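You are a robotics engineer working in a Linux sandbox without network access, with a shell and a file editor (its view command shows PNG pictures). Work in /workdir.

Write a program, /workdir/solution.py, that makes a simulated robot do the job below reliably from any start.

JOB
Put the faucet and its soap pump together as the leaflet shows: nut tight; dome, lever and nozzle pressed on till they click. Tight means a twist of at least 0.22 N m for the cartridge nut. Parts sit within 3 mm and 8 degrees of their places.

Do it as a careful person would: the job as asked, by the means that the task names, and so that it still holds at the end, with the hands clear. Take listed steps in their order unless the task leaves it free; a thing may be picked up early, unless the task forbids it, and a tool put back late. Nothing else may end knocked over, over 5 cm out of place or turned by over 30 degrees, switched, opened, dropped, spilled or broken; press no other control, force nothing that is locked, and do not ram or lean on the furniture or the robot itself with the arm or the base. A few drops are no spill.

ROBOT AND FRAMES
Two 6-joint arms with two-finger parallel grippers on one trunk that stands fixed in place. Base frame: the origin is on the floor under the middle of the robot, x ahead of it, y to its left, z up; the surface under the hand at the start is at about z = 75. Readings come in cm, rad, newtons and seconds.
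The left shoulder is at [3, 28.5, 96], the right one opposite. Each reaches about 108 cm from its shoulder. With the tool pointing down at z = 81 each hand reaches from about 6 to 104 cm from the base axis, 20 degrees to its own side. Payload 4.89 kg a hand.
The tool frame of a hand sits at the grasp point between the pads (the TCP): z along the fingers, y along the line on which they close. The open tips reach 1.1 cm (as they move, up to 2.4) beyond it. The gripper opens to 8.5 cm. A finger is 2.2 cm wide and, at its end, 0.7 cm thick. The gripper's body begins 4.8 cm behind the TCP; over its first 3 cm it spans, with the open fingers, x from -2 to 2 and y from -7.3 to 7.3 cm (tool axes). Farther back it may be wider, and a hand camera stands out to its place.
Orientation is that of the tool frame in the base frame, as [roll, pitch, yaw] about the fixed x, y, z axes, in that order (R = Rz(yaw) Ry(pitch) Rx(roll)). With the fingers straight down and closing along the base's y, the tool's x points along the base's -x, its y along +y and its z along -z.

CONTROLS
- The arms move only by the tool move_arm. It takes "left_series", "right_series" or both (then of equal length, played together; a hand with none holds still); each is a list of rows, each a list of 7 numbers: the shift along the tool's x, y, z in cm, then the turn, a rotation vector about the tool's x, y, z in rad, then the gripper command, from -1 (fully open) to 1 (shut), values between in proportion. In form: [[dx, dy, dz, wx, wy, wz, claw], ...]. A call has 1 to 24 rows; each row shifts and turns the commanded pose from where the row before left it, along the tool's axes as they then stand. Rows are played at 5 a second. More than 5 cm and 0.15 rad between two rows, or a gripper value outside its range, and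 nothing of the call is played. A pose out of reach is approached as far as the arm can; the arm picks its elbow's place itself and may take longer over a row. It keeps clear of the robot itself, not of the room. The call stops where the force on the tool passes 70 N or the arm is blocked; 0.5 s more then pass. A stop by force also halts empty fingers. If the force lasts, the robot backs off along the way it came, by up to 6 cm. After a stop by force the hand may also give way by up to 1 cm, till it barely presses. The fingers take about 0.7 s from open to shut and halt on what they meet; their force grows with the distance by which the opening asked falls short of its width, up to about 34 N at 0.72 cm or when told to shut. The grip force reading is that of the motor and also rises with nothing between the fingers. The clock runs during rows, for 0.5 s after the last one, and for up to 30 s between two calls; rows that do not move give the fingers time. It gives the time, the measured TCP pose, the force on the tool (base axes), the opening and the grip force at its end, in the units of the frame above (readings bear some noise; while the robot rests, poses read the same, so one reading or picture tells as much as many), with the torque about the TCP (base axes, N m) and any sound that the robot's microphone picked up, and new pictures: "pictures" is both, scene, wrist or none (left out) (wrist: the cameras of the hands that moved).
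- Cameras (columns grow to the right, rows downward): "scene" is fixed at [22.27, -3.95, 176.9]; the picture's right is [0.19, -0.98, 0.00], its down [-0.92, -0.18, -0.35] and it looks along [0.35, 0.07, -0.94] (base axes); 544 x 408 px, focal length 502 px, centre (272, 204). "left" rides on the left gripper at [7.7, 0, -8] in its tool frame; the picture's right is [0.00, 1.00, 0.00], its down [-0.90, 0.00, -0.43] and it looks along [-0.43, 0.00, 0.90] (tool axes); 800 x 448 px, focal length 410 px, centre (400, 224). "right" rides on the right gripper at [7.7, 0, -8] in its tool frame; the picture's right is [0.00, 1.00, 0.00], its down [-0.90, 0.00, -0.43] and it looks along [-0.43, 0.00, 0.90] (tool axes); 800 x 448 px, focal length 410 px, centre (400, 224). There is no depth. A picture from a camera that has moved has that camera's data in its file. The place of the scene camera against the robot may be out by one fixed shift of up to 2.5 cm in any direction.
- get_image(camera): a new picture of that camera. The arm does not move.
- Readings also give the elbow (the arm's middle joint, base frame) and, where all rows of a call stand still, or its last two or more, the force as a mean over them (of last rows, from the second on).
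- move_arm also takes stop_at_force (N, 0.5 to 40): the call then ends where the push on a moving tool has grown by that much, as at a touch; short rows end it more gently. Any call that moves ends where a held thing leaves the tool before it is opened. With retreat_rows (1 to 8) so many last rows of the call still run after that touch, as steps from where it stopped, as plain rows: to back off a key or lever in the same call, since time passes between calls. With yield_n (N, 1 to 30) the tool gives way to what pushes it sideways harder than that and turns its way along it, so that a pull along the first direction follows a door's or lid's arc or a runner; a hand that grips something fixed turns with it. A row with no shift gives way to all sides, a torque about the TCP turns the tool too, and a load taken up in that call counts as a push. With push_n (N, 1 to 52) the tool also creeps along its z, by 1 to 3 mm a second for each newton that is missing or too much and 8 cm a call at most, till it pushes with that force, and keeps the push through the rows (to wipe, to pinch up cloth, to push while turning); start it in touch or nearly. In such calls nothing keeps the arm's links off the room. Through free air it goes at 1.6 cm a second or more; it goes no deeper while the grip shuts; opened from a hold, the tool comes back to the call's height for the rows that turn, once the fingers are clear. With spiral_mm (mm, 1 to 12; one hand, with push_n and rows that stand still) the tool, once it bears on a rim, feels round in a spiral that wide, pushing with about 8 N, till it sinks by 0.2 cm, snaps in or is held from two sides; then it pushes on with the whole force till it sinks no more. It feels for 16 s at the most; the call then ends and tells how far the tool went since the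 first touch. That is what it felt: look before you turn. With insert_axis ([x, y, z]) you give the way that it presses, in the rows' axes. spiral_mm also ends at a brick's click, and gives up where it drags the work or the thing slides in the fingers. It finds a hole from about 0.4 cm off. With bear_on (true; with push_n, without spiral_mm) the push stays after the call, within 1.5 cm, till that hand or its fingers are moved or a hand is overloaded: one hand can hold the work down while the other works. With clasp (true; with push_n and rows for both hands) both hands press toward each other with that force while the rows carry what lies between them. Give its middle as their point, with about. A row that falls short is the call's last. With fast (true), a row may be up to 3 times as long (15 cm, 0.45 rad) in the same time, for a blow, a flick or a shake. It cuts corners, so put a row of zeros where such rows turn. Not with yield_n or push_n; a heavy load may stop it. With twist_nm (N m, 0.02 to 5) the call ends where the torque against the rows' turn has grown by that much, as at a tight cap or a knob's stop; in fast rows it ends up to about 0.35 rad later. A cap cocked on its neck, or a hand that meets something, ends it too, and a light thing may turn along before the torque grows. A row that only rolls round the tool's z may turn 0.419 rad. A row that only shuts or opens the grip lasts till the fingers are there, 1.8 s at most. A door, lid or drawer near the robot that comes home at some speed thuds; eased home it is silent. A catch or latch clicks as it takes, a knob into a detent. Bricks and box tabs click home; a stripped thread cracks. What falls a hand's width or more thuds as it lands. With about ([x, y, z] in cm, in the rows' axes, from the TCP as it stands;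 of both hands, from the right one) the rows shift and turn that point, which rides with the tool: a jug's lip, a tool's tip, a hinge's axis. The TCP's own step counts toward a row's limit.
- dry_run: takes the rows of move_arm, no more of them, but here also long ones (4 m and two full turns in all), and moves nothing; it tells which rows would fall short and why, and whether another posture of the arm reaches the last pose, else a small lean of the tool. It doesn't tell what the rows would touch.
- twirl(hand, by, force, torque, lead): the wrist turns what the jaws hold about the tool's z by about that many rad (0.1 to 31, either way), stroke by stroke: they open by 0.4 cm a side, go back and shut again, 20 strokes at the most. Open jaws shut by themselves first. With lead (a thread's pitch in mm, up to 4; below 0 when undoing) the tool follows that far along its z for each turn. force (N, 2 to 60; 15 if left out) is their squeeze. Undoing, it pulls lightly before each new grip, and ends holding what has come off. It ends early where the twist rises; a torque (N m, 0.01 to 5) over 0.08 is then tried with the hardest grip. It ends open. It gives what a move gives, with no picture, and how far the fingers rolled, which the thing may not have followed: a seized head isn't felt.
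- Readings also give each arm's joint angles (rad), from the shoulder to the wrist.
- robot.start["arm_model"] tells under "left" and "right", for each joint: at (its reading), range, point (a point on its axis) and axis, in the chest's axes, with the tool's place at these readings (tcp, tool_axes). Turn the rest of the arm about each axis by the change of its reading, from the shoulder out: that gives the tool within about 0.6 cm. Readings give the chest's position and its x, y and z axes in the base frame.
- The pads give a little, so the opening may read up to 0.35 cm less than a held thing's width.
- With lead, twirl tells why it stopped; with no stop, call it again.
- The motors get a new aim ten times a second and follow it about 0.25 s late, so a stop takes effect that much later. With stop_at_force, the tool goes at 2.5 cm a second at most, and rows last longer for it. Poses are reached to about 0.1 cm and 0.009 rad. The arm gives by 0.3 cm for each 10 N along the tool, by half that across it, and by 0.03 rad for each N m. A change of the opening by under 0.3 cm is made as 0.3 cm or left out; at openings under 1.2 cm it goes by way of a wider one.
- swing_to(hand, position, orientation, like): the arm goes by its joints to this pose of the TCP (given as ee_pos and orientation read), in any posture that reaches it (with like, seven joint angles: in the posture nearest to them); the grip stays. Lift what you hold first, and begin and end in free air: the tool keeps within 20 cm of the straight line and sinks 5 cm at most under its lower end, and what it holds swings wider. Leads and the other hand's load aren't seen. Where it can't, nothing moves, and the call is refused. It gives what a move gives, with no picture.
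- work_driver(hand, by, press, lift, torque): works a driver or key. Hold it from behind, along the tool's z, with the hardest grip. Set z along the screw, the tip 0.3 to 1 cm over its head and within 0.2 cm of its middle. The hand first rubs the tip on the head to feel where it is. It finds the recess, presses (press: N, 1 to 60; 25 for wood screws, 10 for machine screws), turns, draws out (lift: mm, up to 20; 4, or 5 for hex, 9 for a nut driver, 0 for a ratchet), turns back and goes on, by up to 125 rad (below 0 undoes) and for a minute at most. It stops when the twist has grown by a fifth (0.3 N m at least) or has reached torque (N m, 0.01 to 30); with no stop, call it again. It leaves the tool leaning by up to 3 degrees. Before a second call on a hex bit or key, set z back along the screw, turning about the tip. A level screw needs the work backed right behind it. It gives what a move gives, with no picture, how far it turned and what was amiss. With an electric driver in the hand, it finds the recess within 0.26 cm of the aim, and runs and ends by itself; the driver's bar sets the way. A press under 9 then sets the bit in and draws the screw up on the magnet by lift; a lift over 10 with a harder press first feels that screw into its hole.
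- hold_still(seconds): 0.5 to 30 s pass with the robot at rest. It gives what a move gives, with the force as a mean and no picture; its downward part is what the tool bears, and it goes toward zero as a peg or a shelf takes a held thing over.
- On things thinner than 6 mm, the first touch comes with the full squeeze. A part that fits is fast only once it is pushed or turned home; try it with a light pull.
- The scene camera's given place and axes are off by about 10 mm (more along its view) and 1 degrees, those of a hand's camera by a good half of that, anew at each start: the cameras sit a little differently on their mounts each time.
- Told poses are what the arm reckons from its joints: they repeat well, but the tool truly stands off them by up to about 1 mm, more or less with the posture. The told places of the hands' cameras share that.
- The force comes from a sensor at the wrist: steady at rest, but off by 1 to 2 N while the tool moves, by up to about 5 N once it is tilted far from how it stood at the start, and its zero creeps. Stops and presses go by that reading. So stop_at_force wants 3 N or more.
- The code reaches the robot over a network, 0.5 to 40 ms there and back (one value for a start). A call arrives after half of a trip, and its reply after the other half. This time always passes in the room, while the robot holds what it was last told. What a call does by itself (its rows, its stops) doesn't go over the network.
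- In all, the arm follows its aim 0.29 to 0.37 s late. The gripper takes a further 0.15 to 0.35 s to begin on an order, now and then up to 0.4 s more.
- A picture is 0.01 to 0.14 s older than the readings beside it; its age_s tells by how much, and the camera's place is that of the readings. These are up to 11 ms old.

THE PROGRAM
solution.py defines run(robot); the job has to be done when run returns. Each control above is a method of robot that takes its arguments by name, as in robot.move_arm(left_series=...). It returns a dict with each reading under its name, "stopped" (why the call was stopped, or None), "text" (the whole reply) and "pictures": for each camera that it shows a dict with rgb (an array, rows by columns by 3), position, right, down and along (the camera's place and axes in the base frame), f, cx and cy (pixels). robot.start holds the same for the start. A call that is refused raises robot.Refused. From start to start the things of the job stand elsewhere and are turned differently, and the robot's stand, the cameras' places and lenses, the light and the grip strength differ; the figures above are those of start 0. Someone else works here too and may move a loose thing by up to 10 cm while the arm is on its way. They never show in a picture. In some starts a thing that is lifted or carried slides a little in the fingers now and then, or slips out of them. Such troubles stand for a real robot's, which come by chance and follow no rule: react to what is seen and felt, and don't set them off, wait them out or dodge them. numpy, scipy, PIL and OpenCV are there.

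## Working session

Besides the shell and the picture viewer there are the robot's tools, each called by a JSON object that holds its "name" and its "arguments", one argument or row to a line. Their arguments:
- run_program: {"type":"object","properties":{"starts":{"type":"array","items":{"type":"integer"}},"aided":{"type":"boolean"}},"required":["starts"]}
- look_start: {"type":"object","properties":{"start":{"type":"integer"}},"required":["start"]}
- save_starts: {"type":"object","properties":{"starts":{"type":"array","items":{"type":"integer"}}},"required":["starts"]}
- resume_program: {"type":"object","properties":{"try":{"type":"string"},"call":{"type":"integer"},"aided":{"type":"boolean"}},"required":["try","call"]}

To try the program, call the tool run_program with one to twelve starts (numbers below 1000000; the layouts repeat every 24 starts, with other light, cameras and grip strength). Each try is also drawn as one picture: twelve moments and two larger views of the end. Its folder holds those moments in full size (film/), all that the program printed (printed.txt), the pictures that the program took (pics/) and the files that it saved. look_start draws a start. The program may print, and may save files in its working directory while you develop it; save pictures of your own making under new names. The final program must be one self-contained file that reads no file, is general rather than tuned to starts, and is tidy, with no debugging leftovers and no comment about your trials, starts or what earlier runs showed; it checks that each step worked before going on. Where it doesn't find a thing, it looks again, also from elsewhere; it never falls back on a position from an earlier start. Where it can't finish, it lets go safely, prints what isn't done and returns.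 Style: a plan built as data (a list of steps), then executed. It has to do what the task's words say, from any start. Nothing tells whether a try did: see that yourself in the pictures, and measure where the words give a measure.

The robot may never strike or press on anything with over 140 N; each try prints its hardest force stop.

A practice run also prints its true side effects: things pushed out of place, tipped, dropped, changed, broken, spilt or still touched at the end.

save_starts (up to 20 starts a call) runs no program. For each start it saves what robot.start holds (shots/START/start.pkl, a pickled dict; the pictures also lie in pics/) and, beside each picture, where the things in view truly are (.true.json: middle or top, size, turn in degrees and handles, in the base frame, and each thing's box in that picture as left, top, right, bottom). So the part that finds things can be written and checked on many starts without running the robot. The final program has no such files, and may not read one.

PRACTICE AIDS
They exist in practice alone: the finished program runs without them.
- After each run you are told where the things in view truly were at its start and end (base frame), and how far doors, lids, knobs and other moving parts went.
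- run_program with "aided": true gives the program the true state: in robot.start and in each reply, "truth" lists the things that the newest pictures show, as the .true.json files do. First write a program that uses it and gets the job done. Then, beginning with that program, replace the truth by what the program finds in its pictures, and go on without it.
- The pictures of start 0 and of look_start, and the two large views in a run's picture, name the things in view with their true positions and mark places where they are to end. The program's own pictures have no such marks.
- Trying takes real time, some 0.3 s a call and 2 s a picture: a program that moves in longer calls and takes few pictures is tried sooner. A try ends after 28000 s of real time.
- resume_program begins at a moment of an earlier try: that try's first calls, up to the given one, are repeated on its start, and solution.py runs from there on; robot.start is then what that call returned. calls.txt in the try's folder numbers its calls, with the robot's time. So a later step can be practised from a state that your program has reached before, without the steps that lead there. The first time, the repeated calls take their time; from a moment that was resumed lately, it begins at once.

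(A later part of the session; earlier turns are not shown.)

```bash
cd /workdir; cat dev/t12.py; cat dev/replay.py dev/summ.py dev/show.py dev/ed.py dev/util.py dev/raw.py dev/slips.py
```

```text
from util import *
S=module(); cv2.setNumThreads(1)
def cases(st):
    d=f'/workdir/runs/014_start{st}'; D=pickle.load(open(d+'/drops.pkl','rb')); log=pickle.load(open(d+'/log.pkl','rb'))
    cams={h:S.Camera(c) for h,c in D['cams'].items()}; kinds={k.name:k for k in S.LOOSE}
    def view(c):
        n,k,r=log[c]; h=k['camera']; last=[x[2] for x in log[:c] if 'left_ee_pos' in x[2]][-1]
        return S.View(unpack(r)['pictures'][h],cams[h],toolpose(S,last,h),last[h+'_grip_width'])
    for c in D['cases']:
        b=S.Bench(S.Thing(S.DECK,D['deck'])); b.leaflet=S.Thing(S.LEAFLET,D['leaflet']); b.outline=D['outline']
        b.loose={S.Thing(kinds[n].shape,p,s):kinds[n] for n,p,s in c['loose']}
        if c['truth'] and c['truth']['centre'][2]>74: yield c,b,kinds[c['kind']],[view(i) for i in c['calls']],[view(i) for i in c['close']]
def right(t,tr,k):
    tilt=np.degrees(S.lean(t.pose)); tt=tr.get('tilt',0)
    if k is S.ring: tilt,tt=min(tilt,180-tilt),min(tt,180-tt)
    return S.norm((t.middle-tr['centre'])[:2])<(2.2 if k is S.spout else 1.0) and abs(tilt-tt)<15
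def rep(found,tr,k):
    g=[t.score for t in found if right(t,tr,k)]; w=[t.score for t in found if not right(t,tr,k)]
    return f"{max(g,default=0):.2f}/{max(w,default=0):.2f}"+('!' if max(g,default=0)<=max(w,default=0) else ' ')
if __name__=='__main__':
  for st in sys.argv[1:]:
    out=[]
    for c,b,k,far,near in cases(st):
        tr=c['truth']; cen=np.array(tr['centre']); t0=time.time()
        f1=b.find_fallen(k,far,cen-18,cen+18); t1=time.time()
        f2=b.find_fallen(k,near+far,cen-5,cen+5) if near else []; t2=time.time(); s3=''; f3=[]
        if near and (not f2 or not right(f2[0],tr,k) or f2[0].score<.55): f3=b.find_fallen(k,near+far,cen-4,cen+4,True); s3='lean '+rep(f3,tr,k)
        print(st,k.name[-6:],'t',tr.get('tilt',0),'z',round(cen[2]-75,1),'far',rep(f1,tr,k),'near',len(near),rep(f2,tr,k),s3,f'{t1-t0:.0f}s {t2-t1:.0f}s {time.time()-t2:.0f}s',flush=True)
        best=S.best_of(f2+f3) or S.best_of(f1)
        if best: out.append((k.name,overlay(S,(near or far)[0],[best],crop=k.shape.reach*1.3+1,size=200,screens=b.around(best))))
    pickle.dump(out,open(f'/workdir/tmp/t12_{st}.pkl','wb'))
"""Replays a logged run against the current source (or the run's own) and returns the fitter at the end."""
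from util import *
import traceback
class End(BaseException): pass
class Fake:
    class Refused(Exception): pass
    def __init__(s,log,upto=None,loud=True): s.log=log; s.i=0; s.start=unpack(log[0][2]); s.upto=upto or len(log)-1; s.loud=loud
    def __getattr__(s,name):
        def call(**k):
            s.i+=1
            if s.i>s.upto: raise End()
            n,kk,r=s.log[s.i]
            if n!=name or any(('series' in a) and (a not in kk) for a in k): print('diverged at',s.i,n,name); raise End()
            return unpack(r)
        return call
def replay(run,upto=None,own=False):
    d=glob.glob(f'/workdir/runs/{run}')[0]
    if own:
        import util; src=open(d+'/solution.py').read().split('# ---- development wrapper')[0]; util.source=lambda: src
    S=module(); log=pickle.load(open(d+'/log.pkl','rb')); robot=Fake(log,upto); box={}
    init=S.Fitter.__init__
    def new(s,*a): init(s,*a); box['f']=s
    S.Fitter.__init__=new
    vinit=S.View.__init__
    def vnew(s,*a,**k): vinit(s,*a,**k); s.call=robot.i; box.setdefault('views',{})[robot.i]=s
    S.View.__init__=vnew
    tb=None
    try: S.run(robot)
    except End: tb=sys.exc_info()[2]
    except Exception: traceback.print_exc(limit=-3); tb=sys.exc_info()[2]
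    frames={}
    while tb: frames[tb.tb_frame.f_code.co_name]=tb.tb_frame.f_locals; tb=tb.tb_next
    return S,box['f'],frames,box.get('views')
import sys,glob,re
for d in sorted(glob.glob(f'/workdir/runs/{sys.argv[1]}*'),key=lambda d:int(d.split('start')[1])):
    try: L=open(d+'/dev.txt').read().split('\n')
    except Exception: print(d,'no log'); continue
    calls=open(d+'/calls.txt').read().strip().split('\n')[-1]
    print('==',d.split('/')[-1],calls[:14],'snaps',sum('snap' in l for l in L))
    last=''
    for l in L:
        if 'CHOOSE' in l: last=' '.join(l.split('CHOOSE')[1].split(' at ')[0].split())
        if 'TROUBLE' in l: print('   ',l.replace('TROUBLE ','')[:110],'|',last)
        if 'thud' in l or 'crack' in l: print('   ',l[:6],'heard',re.findall('thud|crack',l))
    err=[l for l in L if re.match(r'^\S*(Error|Refused|Exception)',l)]
    if err: print('    EXC',err[-1][:200])
from util import *
S=module()
run=sys.argv[1]; d=glob.glob(f'/workdir/runs/{run}')[0]
log=pickle.load(open(d+'/log.pkl','rb')); fits=pickle.load(open(d+'/fits.pkl','rb'))
calls=sorted({f['call'] for f in fits}); 
if len(sys.argv)>2: calls=[int(c) for c in sys.argv[2:]]
ims=[]
for c in calls:
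    n,k,r=log[c]; r=unpack(r); h=k['camera']; last=[x[2] for x in log[:c] if 'left_ee_pos' in x[2]][-1]
    fs=[f for f in fits if f['call']==c]; cam=S.Camera()
    if fs: cam.correction=fs[0]['corr']
    v=S.View(r['pictures'][h],cam,toolpose(S,last,h),last[h+'_grip_width']); im=np.ascontiguousarray(v.rgb[...,::-1])
    best={}
    for f in fs:
        if f['shape'] not in best or f['score']>=best[f['shape']]['score']: best[f['shape']]=f
    for i,f in enumerate(best.values()):
        t=S.Thing(getattr(S,f['shape']),f['pose']); P,_=v.outline(t,[S.Thing(getattr(S,a),p) for a,p in f['screens'] if a])
        for q in v.project(S.carry(t.pose,P)): cv2.circle(im,(int(round(q[0])),int(round(q[1]))),1,[(255,0,255),(0,0,255),(255,255,0)][i%3],-1)
    im=im[::-1,::-1][:,160:640].copy(); cv2.putText(im,f'{c} '+' '.join(f"{f['shape']} {f['score']:.2f}" for f in best.values()),(5,440),0,.55,(0,255,255),2); ims.append(im)
mont(ims,4 if len(ims)>3 else len(ims))
def sub(f,a,b):
    f='/workdir/dev/'+f; s=open(f).read(); assert s.count(a)==1,(f,a,s.count(a)); open(f,'w').write(s.replace(a,b))
def between(f,start,end,b):
    """replaces from the start marker up to (not including) the end marker"""
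    f='/workdir/dev/'+f; s=open(f).read(); assert s.count(start)==1,(f,start,s.count(start)); i=s.index(start); j=len(s) if end is None else s.index(end,i+1); open(f,'w').write(s[:i]+b+s[j:])
import sys,glob,pickle,json,time,types; sys.path.insert(0,'/workdir/dev')
from mont import mont
import numpy as np,cv2
np.set_printoptions(precision=2,suppress=True,linewidth=200)
def source(): return ''.join(open(f).read() for f in sorted(glob.glob('/workdir/dev/p[0-9]_*.py')))
def module():
    m=types.ModuleType('sol'); sys.modules['sol']=m; open('/workdir/tmp/sol_src.py','w').write(source()); exec(compile(source(),'/workdir/tmp/sol_src.py','exec'),m.__dict__)
    init=m.View.__init__
    def new(s,pic,*a,**k): init(s,pic,*a,**k); s.rgb=pic['rgb']
    m.View.__init__=new
    return m
def unpack(rep):
    rep=dict(rep); rep['pictures']={k:{**p,'rgb':cv2.imdecode(p['rgb'],1)} for k,p in rep['pictures'].items()}; return rep
def loadlog(run): return [(n,k,unpack(r)) for n,k,r in pickle.load(open(glob.glob(f'/workdir/runs/{run}*/log.pkl')[0],'rb'))]
def toolpose(S,rep,h):
    P=S.shift(*rep[h+'_ee_pos']); P[:3,:3]=S.Rotation.from_euler('xyz',rep[h+'_orientation']).as_matrix(); return P
def views_of(S,log,cams=None):
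    cams=cams or {'left':S.Camera(),'right':S.Camera()}; out=[]; last=log[0][2]
    for i,(n,k,r) in enumerate(log[1:],1):
        if 'left_ee_pos' in r: last=r
        for h,p in r['pictures'].items():
            if h!='scene':
                v=S.View(p,cams[h],toolpose(S,last,h),last[h+'_grip_width']); v.hand=h; v.call=i; v.truth=r.get('truth'); out.append(v)
    return out,cams
def overlay(S,v,things,crop=None,size=390,screens=()):
    im=np.ascontiguousarray(v.rgb[...,::-1]); M=np.array([[1.,0,0],[0,1,0]])
    if crop is not None:
        t=things[0]; c=v.project(t.middle); w=crop*v.focal/S.norm(t.middle-v.eye); s=size/(2*w)
        M=np.array([[-s,0,s*(c[0]+w)],[0,-s,s*(c[1]+w)]]); im=cv2.warpAffine(im,M,(size,size),flags=cv2.INTER_CUBIC)
    else: im=im.copy()
    for k,t in enumerate(things):
        P,_=v.outline(t,screens)
        for q in v.project(S.carry(t.pose,P))@M[:,:2].T+M[:,2]: cv2.circle(im,(int(round(q[0])),int(round(q[1]))),0 if crop is None else 1,[(255,0,255),(0,0,255),(255,255,0)][k%3],-1)
    return im
def truth_things(S,truth):
    """Things from a truth list (spout pose approximate)."""
    out={}
    shapes={'bearing ring':'RING','swivel spout':'SPOUT','faucet cartridge':'CARTRIDGE','soap pump':'PUMP','cartridge nut':'NUT','dome cover':'DOME','faucet lever':'LEVER','pump nozzle':'NOZZLE','spout rest':'SPOUT_REST','pump block':'PUMP_BLOCK'}
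    mids={'SPOUT':(7.35,0,4.2),'LEVER':(3.05,0,1.95),'NOZZLE':(2.25,0,1.2),'CARTRIDGE':(0.17,0,3.24)}
    for t in truth:
        if t['name'] in shapes:
            n=shapes[t['name']]; sh=getattr(S,n); m=mids.get(n,(0,0,t['size'][2]/2))
            P=S.shift(*t['centre'])@S.turn(S.Z,np.radians(t['yaw']-90))@S.turn(S.Y,np.radians(t.get('tilt',0)))@S.shift(*-np.array(m,float))
            out[n+('2' if n in out else '')]=S.Thing(sh,P); out[list(out)[-1]].tilt=t.get('tilt',0)
    return out
def load009(S,st):
    log=[(n,k,unpack(r)) for n,k,r in pickle.load(open(f'/workdir/runs/009_start{st}/log.pkl','rb'))]
    cal=pickle.load(open(f'/workdir/tmp/cal009_{st}.pkl','rb'))
    vs,cams=views_of(S,log)
    for h in cams: cams[h].correction=cal['cam'][h]
    truth=[]
    for l in [log[0][2]['truth']]+[v.truth or [] for v in vs]:
        for t in l:
            if not any(u['name']==t['name'] and np.linalg.norm(np.subtract(u['centre'],t['centre']))<1 for u in truth): truth.append(t)
    return vs,S.Thing(S.DECK,cal['deck']['right']),truth
def fitdims(S,make,par,cases,widths=(5,3,2,1.5,1,1),fixed=(),prior=.5):
    """make(**par)->solids ; cases: list of (pose, views, screens)"""
    par=dict(par); keys=[k for k in par if k not in fixed]
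    def pts(par,eye):
        sol=make(**par); runs=[r for so in sol for r in so.edges(eye,.3)]
        return sol,np.vstack([r[0] for r in runs]),np.vstack([r[1] for r in runs])
    for w in widths:
        A=[];B=[]
        for pose,views,screens in cases:
            for v in views:
                eye=S.carry(S.inverse(pose),v.eye); sol,P,D=pts(par,eye)
                vis=~S.Shape(sol,step=3).hides(P,eye); vis[vis]=v.shows(S.carry(pose,P[vis]),screens)
                if vis.sum()<3: continue
                Pw=S.carry(pose,P[vis]); n,r,tr=v.match(Pw,D[vis]@pose[:3,:3].T,w); uv=v.project(Pw); J=[]
                for k in keys:
                    for e in (1e-4,-1e-4):
                        _,P2,_=pts({**par,k:par[k]+e},eye)
                        if len(P2)==len(P): break
                    J.append(((v.project(S.carry(pose,P2[vis]))-uv)*n).sum(1)/e)
                ww=np.sqrt(tr/(tr+.3)); A.append(np.array(J).T*ww[:,None]); B.append(r*ww)
        A=np.vstack(A);B=np.concatenate(B)
        dx=np.linalg.solve(A.T@A+np.eye(len(keys))*(w/prior)**2*4,A.T@B)
        for k,d in zip(keys,dx): par[k]+=d
    print({k:round(float(v),2) for k,v in par.items()},'rms',B.std().round(2)); return par
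"""raw.py scale run:call ... -> plain wrist pictures side by side"""
from util import *
ims=[]; sc=float(sys.argv[1])
for a in sys.argv[2:]:
    run,calls=a.split(':'); log=pickle.load(open(glob.glob(f'/workdir/runs/{run}')[0]+'/log.pkl','rb'))
    for c in map(int,calls.split(',')):
        n,k,r=log[c]; im=unpack(r)['pictures'][k['camera']]['rgb'][::-1,::-1,::-1]
        im=cv2.resize(im if sc>0 else im[:,140:660],None,fx=abs(sc),fy=abs(sc),interpolation=cv2.INTER_AREA); cv2.putText(im,f'{run[4:]} {c}',(5,im.shape[0]-6),0,.5,(0,255,255),1); ims.append(im)
mont(ims,min(len(ims),1600//ims[0].shape[1]))
from util import *
for d in sorted(glob.glob(f'/workdir/runs/{sys.argv[1]}*')):
    log=pickle.load(open(d+'/log.pkl','rb'))
    for i,(n,k,r) in enumerate(log):
        if 'left the tool' in (r.get('stopped') or ''):
            h='left' if 'left_series' in k else 'right'
            j=max(j for j in range(i) if log[j][0]=='move_arm' and len(log[j][1].get(h+'_series',[]))==1)
            g=log[j][2]
            print(d.split('/')[-1],i,h,'grip at',g[h+'_ee_pos'],'w',g[h+'_grip_width'],'lost at',r[h+'_ee_pos'],'dt',round(r['time_s']-g['time_s'],1),'w',r[h+'_grip_width'],r['stopped'][:18],r.get('heard'))
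```

```bash
cd /workdir; ls runs | tr '\n' ' '; echo; cut -c1-200 runs/013_start1/dev.txt | sed -n '1,14p;70,150p'
```

```text
002_start1 004_start1 005_start1 006_start1 007_start2 008_start2 009_start0 009_start1 009_start11 009_start15 009_start17 009_start2 009_start20 009_start22 009_start3 009_start4 009_start7 009_start9 010_start15 011_start15 011_start22 012_start0 012_start2 012_start22 012_start7 013_start0 013_start1 013_start10 013_start11 013_start12 013_start2 013_start3 013_start5 013_start6 013_start7 013_start8 013_start9 014_start13 014_start14 014_start16 014_start18 014_start19 014_start2 014_start21 014_start23 
[44] CHOOSE bearing ring right cost 2.7 at [ 37.76 -14.35  75.03] open 1.4 tilt 0.0 spin -150.0 slide [0. 0.] cpu 3.0
[46]   fit RING 0.85 moved [-0.01 -0.06  0.02] [ 0.1 -0.1 -0. ] in deck [18.81 17.9  -6.95]
[48] move_arm r 13 {'stop_at_force': 5.0} pos [37.65, -14.41, 78.73] F [-0.4, 0.3, 0.1] w 6.51 0.0 
[49] move_arm r 5 {'stop_at_force': 5.0} pos [37.72, -14.44, 77.3] F [-0.2, 0.1, 0.0] w 6.51 0.2 
[50]   fit RING 0.86 moved [ 0.02 -0.   -0.01] [ 0.2 -0.1  0. ] in deck [18.79 17.9  -6.96]
[51] move_arm r 1 {} pos [37.71, -14.44, 77.3] F [-0.4, 0.3, 0.1] w 5.08 39.7 
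[54]   fit RING 0.85 moved [ 0.06  0.   -0.03] [ 0.5 -0.4  0. ] in deck [-0.03  0.03  9.14]
[54]   fit DECK 0.81 moved [-0.01 -0.02  0.02] [ 0. -0. -0.] in deck [-0.01 -0.02  0.02]
[56] move_arm r 3 {'stop_at_force': 5.0} pos [56.53, 3.53, 92.83] F [-0.4, 0.1, -0.2] w 5.08 39.4 
[57] move_arm r 17 {'stop_at_force': 5.0} pos [56.47, 3.47, 86.39] F [0.3, 0.9, -0.4] w 5.08 39.4 stopped in row 17 (right hand): touch
[58] move_arm r 1 {} pos [56.47, 3.47, 86.39] F [0.1, 0.2, 0.1] w 5.96 0.1 
[60]   fit RING 0.76 moved [-0.09 -0.01  0.22] [-0.1 -0.9  0.1] in deck [0.09 0.01 1.02]
[60]   fit RING 0.78 moved [-0.13 -0.02 -0.07] [ 0.4 -1.   0. ] in deck [0.13 0.02 1.33]
[60] CHOOSE cartridge nut right cost 2.7 at [44.99  1.44 74.97] open 1.4 tilt 0.0 spin -150.0 slide [0. 0.] cpu 1.2
[128] move_arm l 1 {} pos [56.5, 3.55, 93.2] F [0.0, 0.0, 0.2] w 3.13 0.1 
[130]   fit CARTRIDGE 0.76 moved [ 0.14 -0.05  0.14] [-0.7  0.5  0.8] in deck [ 0.14 -0.05  5.04]
[130]   fit CARTRIDGE 0.74 moved [ 0.25  0.06 -0.19] [-0.1 -0.1  1.2] in deck [0.25 0.06 5.31]
[130] CHOOSE cartridge nut right cost 2.5 at [40.49 -7.54 74.96] open 1.4 tilt 0.0 spin -150.0 slide [0. 0.] cpu 1.3
[133] move_arm r 1 {} pos [40.49, -7.41, 84.33] F [0.7, -0.6, -0.6] w 6.28 0.0 
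[134]   fit NUT 0.89 moved [-0.01  0.   -0.  ] [-0.   0.  -0.1] in deck [16.08 11.03 -7.04]
[134]   fit DOME 0.67 moved [ 0.08 -0.03  0.  ] [ 0.  0. -0.] in deck [ 5.36 23.32 -7.08]
[136] move_arm r 13 {'stop_at_force': 5.0} pos [40.54, -7.52, 78.91] F [0.8, 0.1, -0.3] w 6.28 0.1 
[137] move_arm r 5 {'stop_at_force': 5.0} pos [40.42, -7.54, 77.38] F [0.3, 0.0, -0.7] w 6.28 0.1 
[138]   fit NUT 0.84 moved [0.01 0.02 0.03] [ 0.3 -0.1  0.3] in deck [16.06 11.   -7.01]
[139] move_arm r 1 {} pos [40.42, -7.54, 77.39] F [0.3, 0.0, -0.2] w 4.87 39.3 
[142]   fit NUT 0.82 moved [ 0.01 -0.    0.06] [ 0.8 -0.3  0.1] in deck [ 0.01  0.01 12.38]
[142]   fit DECK 0.78 moved [0.02 0.   0.02] [ 0. -0. -0.] in deck [0.02 0.   0.02]
[144] move_arm r 10 {'stop_at_force': 5.0} pos [56.48, 3.47, 93.11] F [0.3, -0.1, -1.2] w 4.87 39.4 
[145] move_arm r 6 {'stop_at_force': 5.0} pos [56.54, 3.52, 92.0] F [0.0, -0.2, 0.5] w 4.87 39.3 stopped in row 5 (right hand): touch
[146] move_arm r 1 {} pos [56.43, 3.55, 92.01] F [0.2, 0.4, -1.1] w 5.67 0.1 
[148]   fit NUT 0.86 moved [0.04 0.02 0.53] [-0.4 -0.  -0. ] in deck [-0.04 -0.02  7.58]
[148]   fit NUT 0.87 moved [-0.    0.    0.01] [-0.4  0.3  0. ] in deck [ 0.   -0.    7.66]
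[150] move_arm r 7 {'stop_at_force': 5.0} pos [56.55, 3.47, 92.02] F [0.1, 0.4, -0.9] w 5.67 0.0 
[151] twirl r 0 {'hand': 'right', 'by': 25.0, 'torque': 0.33, 'lead': 2.0, 'force': 25} pos [56.53, 3.46, 91.75] F [0.2, 0.0, -1.3] w 7.29 0.0 fingers rolled: 18.326 / strokes: 7
[152] twirl r 0 {'hand': 'right', 'by': 25.0, 'torque': 0.33, 'lead': 2.0, 'force': 25} pos [56.54, 3.47, 91.76] F [0.0, 0.0, -0.3] w 7.29 0.1 fingers rolled: 0.663 / strokes: 2 / stopped: the twist a
[154]   fit NUT 0.84 moved [-0.01  0.04  0.07] [ 0.3  0.1 -0.1] in deck [ 0.01 -0.04  7.12]
[154]   fit NUT 0.83 moved [-0.01 -0.05 -0.39] [-0.4  0.2 -0. ] in deck [0.01 0.05 7.26]
[154] CHOOSE dome right cost 2.6 at [ 51.12 -19.8   74.92] open 1.4 tilt 0.0 spin -180.0 slide [0. 0.] cpu 1.2
[156]   fit DOME 0.68 moved [ 0.08 -0.02  0.03] [ 0.  -0.2  0.1] in deck [ 5.37 23.32 -7.05]
[158] move_arm r 13 {'stop_at_force': 5.0} pos [51.21, -19.84, 78.92] F [-0.5, 0.0, -0.1] w 6.99 0.1 
[159] move_arm r 5 {'stop_at_force': 5.0} pos [51.13, -19.8, 77.31] F [-0.1, -0.7, -0.2] w 6.99 0.0 
[160]   fit DOME 0.77 moved [ 0.   -0.    0.09] [ 0.  -0.4  0.1] in deck [ 5.36 23.32 -6.96]
[161] move_arm r 1 {} pos [51.13, -19.8, 77.31] F [-0.2, -0.7, -0.6] w 5.65 39.5 
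[164]   fit DOME 0.84 moved [ 0.02 -0.03  0.1 ] [ 0.2 -1.1 -0. ] in deck [ 0.04  0.06 12.47]
[164]   fit DECK 0.77 moved [-0.02  0.    0.01] [ 0. -0. -0.] in deck [-0.02  0.    0.01]
[166] move_arm r 8 {'stop_at_force': 5.0} pos [56.55, 3.61, 93.42] F [0.4, -0.6, -0.6] w 5.65 39.8 
[167] move_arm r 7 {'stop_at_force': 5.0} pos [56.55, 3.55, 91.56] F [0.0, 0.0, 0.7] w 5.65 39.3 stopped in row 7 (right hand): touch
[168] move_arm r 12 {'push_n': 24, 'insert_axis': [-0.01199971200207359, 0.003592387193908002, 0.9999215477556807]} pos [56.59, 3.54, 91.11] F [-1.2, -3.7, 22.2] w 5.65 38.9 heard: snap
[169] move_arm r 1 {} pos [56.59, 3.53, 91.11] F [0.2, 0.4, -0.3] w 6.51 0.1 
[172]   fit DOME 0.66 moved [0.02 0.01 0.04] [ 0.4 -0.1 -0. ] in deck [-0.01 -0.02  7.09]
[172]   fit DOME 0.66 moved [ 0.01 -0.01 -0.41] [-0.1 -0.6  0. ] in deck [-0.01  0.    7.24]
[172] CHOOSE lever right cost 2.9 at [ 74.42 -31.64  74.94] open 1.4 tilt 0.0 spin 15.0 slide [0. 0.] cpu 0.3
[175]   fit LEVER 0.78 moved [-0.02 -0.01  0.01] [ 0.  -0.1  0.7] in deck [-17.88  35.15  -7.04]
[177] move_arm r 13 {'stop_at_force': 5.0} pos [74.4, -31.7, 79.19] F [0.3, -0.3, -0.2] w 5.12 0.1 
[178] move_arm r 5 {'stop_at_force': 5.0} pos [74.47, -31.61, 77.77] F [-0.1, -0.1, -0.9] w 5.12 0.0 
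[179]   fit LEVER 0.85 moved [-0.11 -0.    0.  ] [ 0.1  0.2 -0.1] in deck [-17.95  35.23  -7.04]
[180] move_arm r 1 {} pos [74.46, -31.62, 77.77] F [-0.1, -0.2, -0.4] w 3.8 39.8 
[183]   fit LEVER 0.83 moved [-0.07 -0.01  0.08] [ 0.2  0.8 -0.4] in deck [-0.04 -0.05 12.32]
[183]   fit DECK 0.72 moved [-0.01 -0.02  0.01] [ 0. -0. -0.] in deck [-0.01 -0.02  0.01]
[185] move_arm r 3 {'stop_at_force': 5.0} pos [56.52, 3.5, 96.51] F [-0.4, 0.3, -1.7] w 3.8 39.8 
[186] move_arm r 6 {'stop_at_force': 5.0} pos [56.58, 3.49, 95.87] F [-0.2, -0.2, -1.7] w 3.8 39.8 stopped in row 4 (right hand): touch
[187] move_arm r 12 {'push_n': 9, 'insert_axis': [-0.01399954267114851, 0.001592496839050302, 0.9999007334524842], 'spiral_mm': 3} pos [56.5, 3.42, 94.89] F [0.0, 0.4, 0.4] w 3.8 39.4 the right tool w
[188] move_arm r 12 {'push_n': 24, 'insert_axis': [0.003999989333341867, -0.004592600703693973, 0.9999814538800754]} pos [56.56, 3.44, 94.59] F [-2.7, 0.1, 22.0] w 3.8 39.6 heard: snap
[189] move_arm r 1 {} pos [56.55, 3.44, 94.59] F [-0.3, -0.3, -0.2] w 4.72 0.1 
[192]   fit LEVER 0.76 moved [ 0.01  0.01 -0.03] [-0.3 -0.5  0.5] in deck [ 0.01  0.01 10.  ]
[192]   fit LEVER 0.76 moved [ 0.06  0.02 -0.57] [-0.2 -0.9  0.6] in deck [ 0.06  0.02 10.06]
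[192] CHOOSE soap pump left cost 2.9 at [70.11  8.21 74.98] open 1.4 tilt 0.0 spin 165.0 slide [0. 0.] cpu 3.2
[195]   fit PUMP 0.76 moved [-0.07  0.03  0.01] [ 0.1  0.  -0. ] in deck [-13.48  -4.75  -7.01]
[197] move_arm l 13 {'stop_at_force': 5.0} pos [70.0, 8.2, 82.21] F [-0.1, 0.5, 0.7] w 4.03 0.1 
[198] move_arm l 5 {'stop_at_force': 5.0} pos [70.03, 8.24, 80.57] F [-0.2, 0.3, 0.6] w 4.03 0.1 
[199]   fit PUMP 0.68 moved [ 0.04 -0.03 -0.02] [-0.1 -0.1 -0.1] in deck [-13.52  -4.72  -7.03]
[200] move_arm l 1 {} pos [70.02, 8.24, 80.58] F [-0.3, 0.1, 1.0] w 2.6 39.6 
[203]   fit PUMP 0.73 moved [ 0.06 -0.03 -0.02] [-0.5 -0.5 -0. ] in deck [-0.15 11.12  2.03]
[203]   fit DECK 0.88 moved [ 0.07 -0.01 -0.01] [0. 0. 0.] in deck [ 0.07 -0.01 -0.01]
[205] move_arm l 3 {'stop_at_force': 5.0} pos [56.4, -7.53, 89.16] F [-0.2, 0.7, 0.2] w 2.6 40.2 
[206] move_arm l 10 {'stop_at_force': 5.0} pos [56.5, -7.49, 85.78] F [-0.2, 0.4, 0.9] w 2.6 39.9 stopped in row 10 (left hand): touch
[207] move_arm l 1 {} pos [56.5, -7.49, 85.78] F [-0.2, 0.6, 0.6] w 3.53 0.1 
[209]   fit PUMP 0.77 moved [-0.07  0.01 -0.04] [ 0.8  0.3 -0. ] in deck [ 0.06 10.95 -1.84]
[209]   fit PUMP 0.76 moved [-0.14  0.03 -0.44] [0.6 0.  0. ] in deck [ 0.11 10.91 -1.64]
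[209] CHOOSE nozzle left cost 2.5 at [47.29 35.45 75.03] open 1.4 tilt 0.0 spin -15.0 slide [0. 0.] cpu 1.0
[212]   fit NOZZLE 0.74 moved [ 0.02 -0.05 -0.  ] [ 0.  -0.1  0.3] in deck [  9.3  -31.93  -6.97]
[212]   fit PUMP_BLOCK 0.6 moved [ 0.05  0.02 -0.  ] [-0.  0.  0.] in deck [ -5.4  -27.    -6.98]
[214] move_arm l 13 {'stop_at_force': 5.0} pos [47.17, 35.39, 79.27] F [-0.2, 0.6, 0.3] w 3.93 0.1 
[215] move_arm l 5 {'stop_at_force': 5.0} pos [47.17, 35.39, 77.85] F [-0.1, 0.4, 0.4] w 3.93 0.1 
[216]   fit NOZZLE 0.81 moved [ 0.02  0.01 -0.02] [ 0.  -0.1 -0.2] in deck [  9.28 -31.92  -6.99]
[217] move_arm l 1 {} pos [47.16, 35.39, 77.86] F [0.0, 0.5, 0.7] w 2.48 40.3 
[221]   fit NOZZLE 0.93 moved [ 0.07 -0.13 -0.01] [0.2 0.4 0.4] in deck [ 0.04 10.95  4.97]
[221]   fit DECK 0.85 moved [ 0.1  -0.03  0.05] [ 0.  -0.1 -0.1] in deck [ 0.1  -0.03  0.05]
[223] move_arm l 3 {'stop_at_force': 5.0} pos [56.55, -7.58, 89.33] F [0.0, 0.6, 0.3] w 2.48 40.2 
[224] move_arm l 6 {'stop_at_force': 5.0} pos [56.51, -7.58, 88.45] F [-0.1, 0.4, -0.5] w 2.48 40.0 stopped in row 5 (left hand): touch
[225] move_arm l 12 {'push_n': 9, 'insert_axis': [-0.013999542671148512, 0.0015924968390503026, 0.9999007334524845], 'spiral_mm': 3} pos [56.45, -7.48, 87.91] F [0.6, -3.4, 8.0] w 2.48 39.4 the left t
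[226] move_arm l 12 {'push_n': 24, 'insert_axis': [-0.0019999986666669333, 0.00759256545414004, 0.9999691760025194]} pos [56.48, -7.48, 87.46] F [-2.6, 0.1, 23.4] w 2.48 40.2 heard: snap
[227] move_arm l 1 {} pos [56.47, -7.48, 87.46] F [-0.2, 0.3, 0.7] w 3.36 0.0 
[230]   fit NOZZLE 0.78 moved [ 0.15 -0.07  0.04] [ 0.4  0.3 -1.4] in deck [ 0.15 10.93  2.69]
[230]   fit NOZZLE 0.76 moved [ 0.23 -0.09 -0.41] [ 0.4 -0.1 -1.3] in deck [ 0.23 10.91  2.84]
```

View /workdir/start0/pics/000_scene.png

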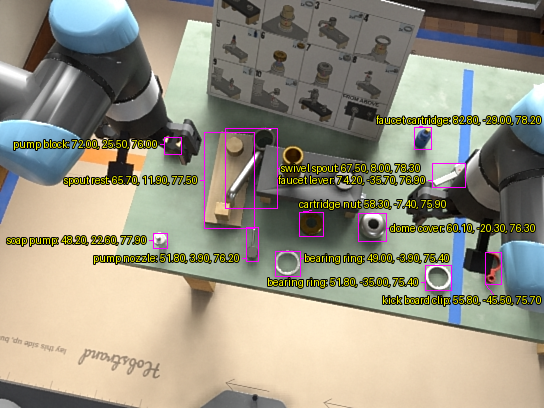

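```bash
cd /workdir; cat dev/drops.py | cut -c1-220; python dev/summ.py 013; python dev/slips.py 01
```

```text
# ---- drop experiment (aided): drops every part on its way and takes pictures of where it lies
_NAMES={'bearing ring':'bearing ring','spout':'swivel spout','cartridge':'faucet cartridge','soap pump':'soap pump','cartridge nut':'cartridge nut','dome':'dome cover','lever':'faucet lever','nozzle':'pump nozzle'}
def _run(robot):
    f=Fitter(robot); f.survey(); rng=np.random.default_rng(int(abs(robot.start['left_ee_pos'][0])*1000)); cases=[]
    steps=[s for s in PLAN if s.action is not Fitter.make_room]
    for step in [steps[i] for i in (7,6,8,3,5,4,0,1)]:
        try:
            if not f.bench.of_kind(step.kind): continue
            g=f.take_for(step); arm=g.arm
            goal=shift(z=step.clear+.9-step.seat[2,3])@g.goal@inverse(arm.load.pose)
            poses=arm.way(*f.planner.route(arm,goal),step=2.5); k=int(rng.integers(1,len(poses)+1))
            poses=(poses+poses[-1:]*4)[:k+3]; held=arm.load; arm.load=None
            while len(poses)>24: arm.play(poses[:8]); poses=poses[8:]
            ch=[arm.pose,*poses]; rows=[[*map(float,to_twist(inverse(a)@b)),claw_for(arm.opening+.35) if i>=len(poses)-4 else 1.0] for i,(a,b) in enumerate(zip(ch,ch[1:]))]
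            arm.note(robot.move_arm(**{arm.name+'_series':rows},pictures='none')); arm.claw=rows[-1][-1]
            spot=(arm.pose@held.pose)[:3,3]; arm.set_opening(8); arm.follow(shift(z=5)@arm.pose)
            case=dict(kind=step.kind.name,spot=spot,loose=[(k.name,t.pose,t.score) for t,k in f.bench.loose.items()],calls=[],close=[])
            arm=f.arms[int(spot[1]>0)]; truth=[]
            for off in (-9*X,9*X):
                f.move(arm,f.overview(arm,spot+off)); arm.look(); case['calls'].append(len(_LOG)-1); truth+=_LOG[-1][2].get('truth') or []
            old=[t.middle for t in f.bench.of_kind(step.kind)]
            truth=[t for t in truth if t['name']==_NAMES[step.kind.name] and not any(norm(np.array(t['centre'])-o)<1 for o in old)]
            case['truth']=truth[0] if truth else None; _say('DROP',step.kind.name,spot,truth[:1]); cases.append(case)
            if truth:
                c=np.array(truth[0]['centre'])
                for az,sl in ((0,.1),(1.6,.5),(-1.6,.5)):
                    p=arm.reined(camera_above(c,27,heading(c-arm.base)+az,sl))
                    if arm.posture(p) and gap(hand_at(p,8),f.bench.others())>2 and f.planner.arm_clearance(arm,p)>2:
                        f.move(arm,p); arm.look(); case['close'].append(len(_LOG)-1)
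        except Trouble:
            for a in f.arms:
                a.load=None
                if a.pose[2,3]<100: a.set_opening(min(a.opening+1,8)); a.follow(a.pose@shift(z=-7))
        _pickle.dump(dict(cases=cases,deck=f.bench.deck.pose,leaflet=f.bench.leaflet.pose,outline=f.bench.outline,cams={a.name:a.camera.correction for a in f.arms}),open('drops.pkl','wb'))
== 013_start0 107 232.7 s ge snaps 0
    [66] the cartridge nut is no longer between the fingers | cartridge nut right cost 3.5
    [104] the held part could not be made out | spout left cost 7.7
    [107] the held part could not be made out | spout left cost 7.7
== 013_start1 231 586.5 s mo snaps 3
== 013_start2 54 137.7 s get snaps 0
    [46] no clear way for the left arm | bearing ring left cost 3.8
    [50] no clear way for the left arm | bearing ring left cost 3.8
    [54] no clear way for the left arm | bearing ring left cost 3.8
== 013_start3 34 59.1 s get_ snaps 0
    [34] no clear way for the left arm | 
== 013_start5 212 569.1 s mo snaps 3
== 013_start6 136 307.0 s mo snaps 0
    [70] the part slipped out of the fingers | spout left cost 3.5
    [135] no clear way for the left arm | cartridge nut right cost 3.0
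    [136] no clear way for the left arm | cartridge nut right cost 3.0
== 013_start7 230 478.2 s ge snaps 0
    [68] the part slipped out of the fingers | spout right cost 8.2
    [151] the part slipped out of the fingers | cartridge right cost 2.9
    [192] the cartridge was not found | cartridge right cost 2.9
    [230] the cartridge was not found | cartridge right cost 2.9
== 013_start8 187 389.6 s ge snaps 0
    [87] the spout does not go into its place | spout right cost 3.3
    [165] the cartridge nut is no longer between the fingers | cartridge nut right cost 5.3
    [176] the cartridge nut is no longer between the fingers | cartridge nut right cost 5.2
    [187] the cartridge nut is no longer between the fingers | cartridge nut right cost 5.2
== 013_start9 129 287.9 s ge snaps 0
    [120] no clear way for the left arm | cartridge left cost 5.5
    [125] no clear way for the left arm | cartridge left cost 5.5
    [129] no clear way for the left arm | cartridge left cost 5.5
== 013_start10 79 196.8 s mov snaps 0
    [78] no clear way for the left arm | bearing ring right cost 4.3
    [79] no clear way for the left arm | bearing ring right cost 4.3
== 013_start11 220 586.9 s mo snaps 3
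== 013_start12 266 619.7 s ge snaps 2
    [187]  heard ['thud']
    [187] the part slipped out of the fingers | lever right cost 2.7
    [228] the lever was not found | lever right cost 2.7
    [266] the lever was not found | lever right cost 2.7
012_start22 67 right grip at [62.41, 4.81, 78.46] w 2.08 lost at [62.5, 4.73, 97.18] dt 3.5 w 0.0 stopped in row 5 ( None
012_start22 87 left grip at [61.26, 4.74, 81.64] w 0.0 lost at [60.61, 5.3, 83.98] dt 1.0 w 0.0 stopped in row 3 ( None
012_start7 138 left grip at [71.45, 3.56, 90.78] w 5.15 lost at [71.44, 3.52, 93.76] dt 4.5 w 3.04 stopped in row 11  None
013_start12 187 right grip at [58.45, -24.38, 77.76] w 3.77 lost at [57.7, -13.92, 98.73] dt 5.0 w 0.0 stopped in row 12  thud
013_start6 70 left grip at [77.26, 21.43, 79.72] w 4.99 lost at [77.34, 21.57, 83.18] dt 2.3 w 2.76 stopped in row 6 ( None
013_start7 68 right grip at [61.89, 8.39, 79.12] w 5.18 lost at [61.3, 8.3, 82.13] dt 2.7 w 0.0 stopped in row 6 ( None
013_start7 151 right grip at [54.63, -20.89, 81.18] w 2.21 lost at [54.93, -20.52, 97.66] dt 3.3 w 0.0 stopped in row 5 ( None
014_start14 190 right grip at [83.74, -31.26, 77.47] w 4.75 lost at [83.7, -31.25, 90.07] dt 3.6 w 1.86 stopped in row 6 ( None
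014_start18 53 right grip at [56.39, -5.08, 80.65] w 2.52 lost at [56.41, -5.06, 89.9] dt 3.3 w 0.0 stopped in row 5 ( None
014_start23 155 right grip at [47.78, -27.08, 77.41] w 4.84 lost at [47.71, -27.06, 88.86] dt 3.4 w 3.43 stopped in row 5 ( None
```

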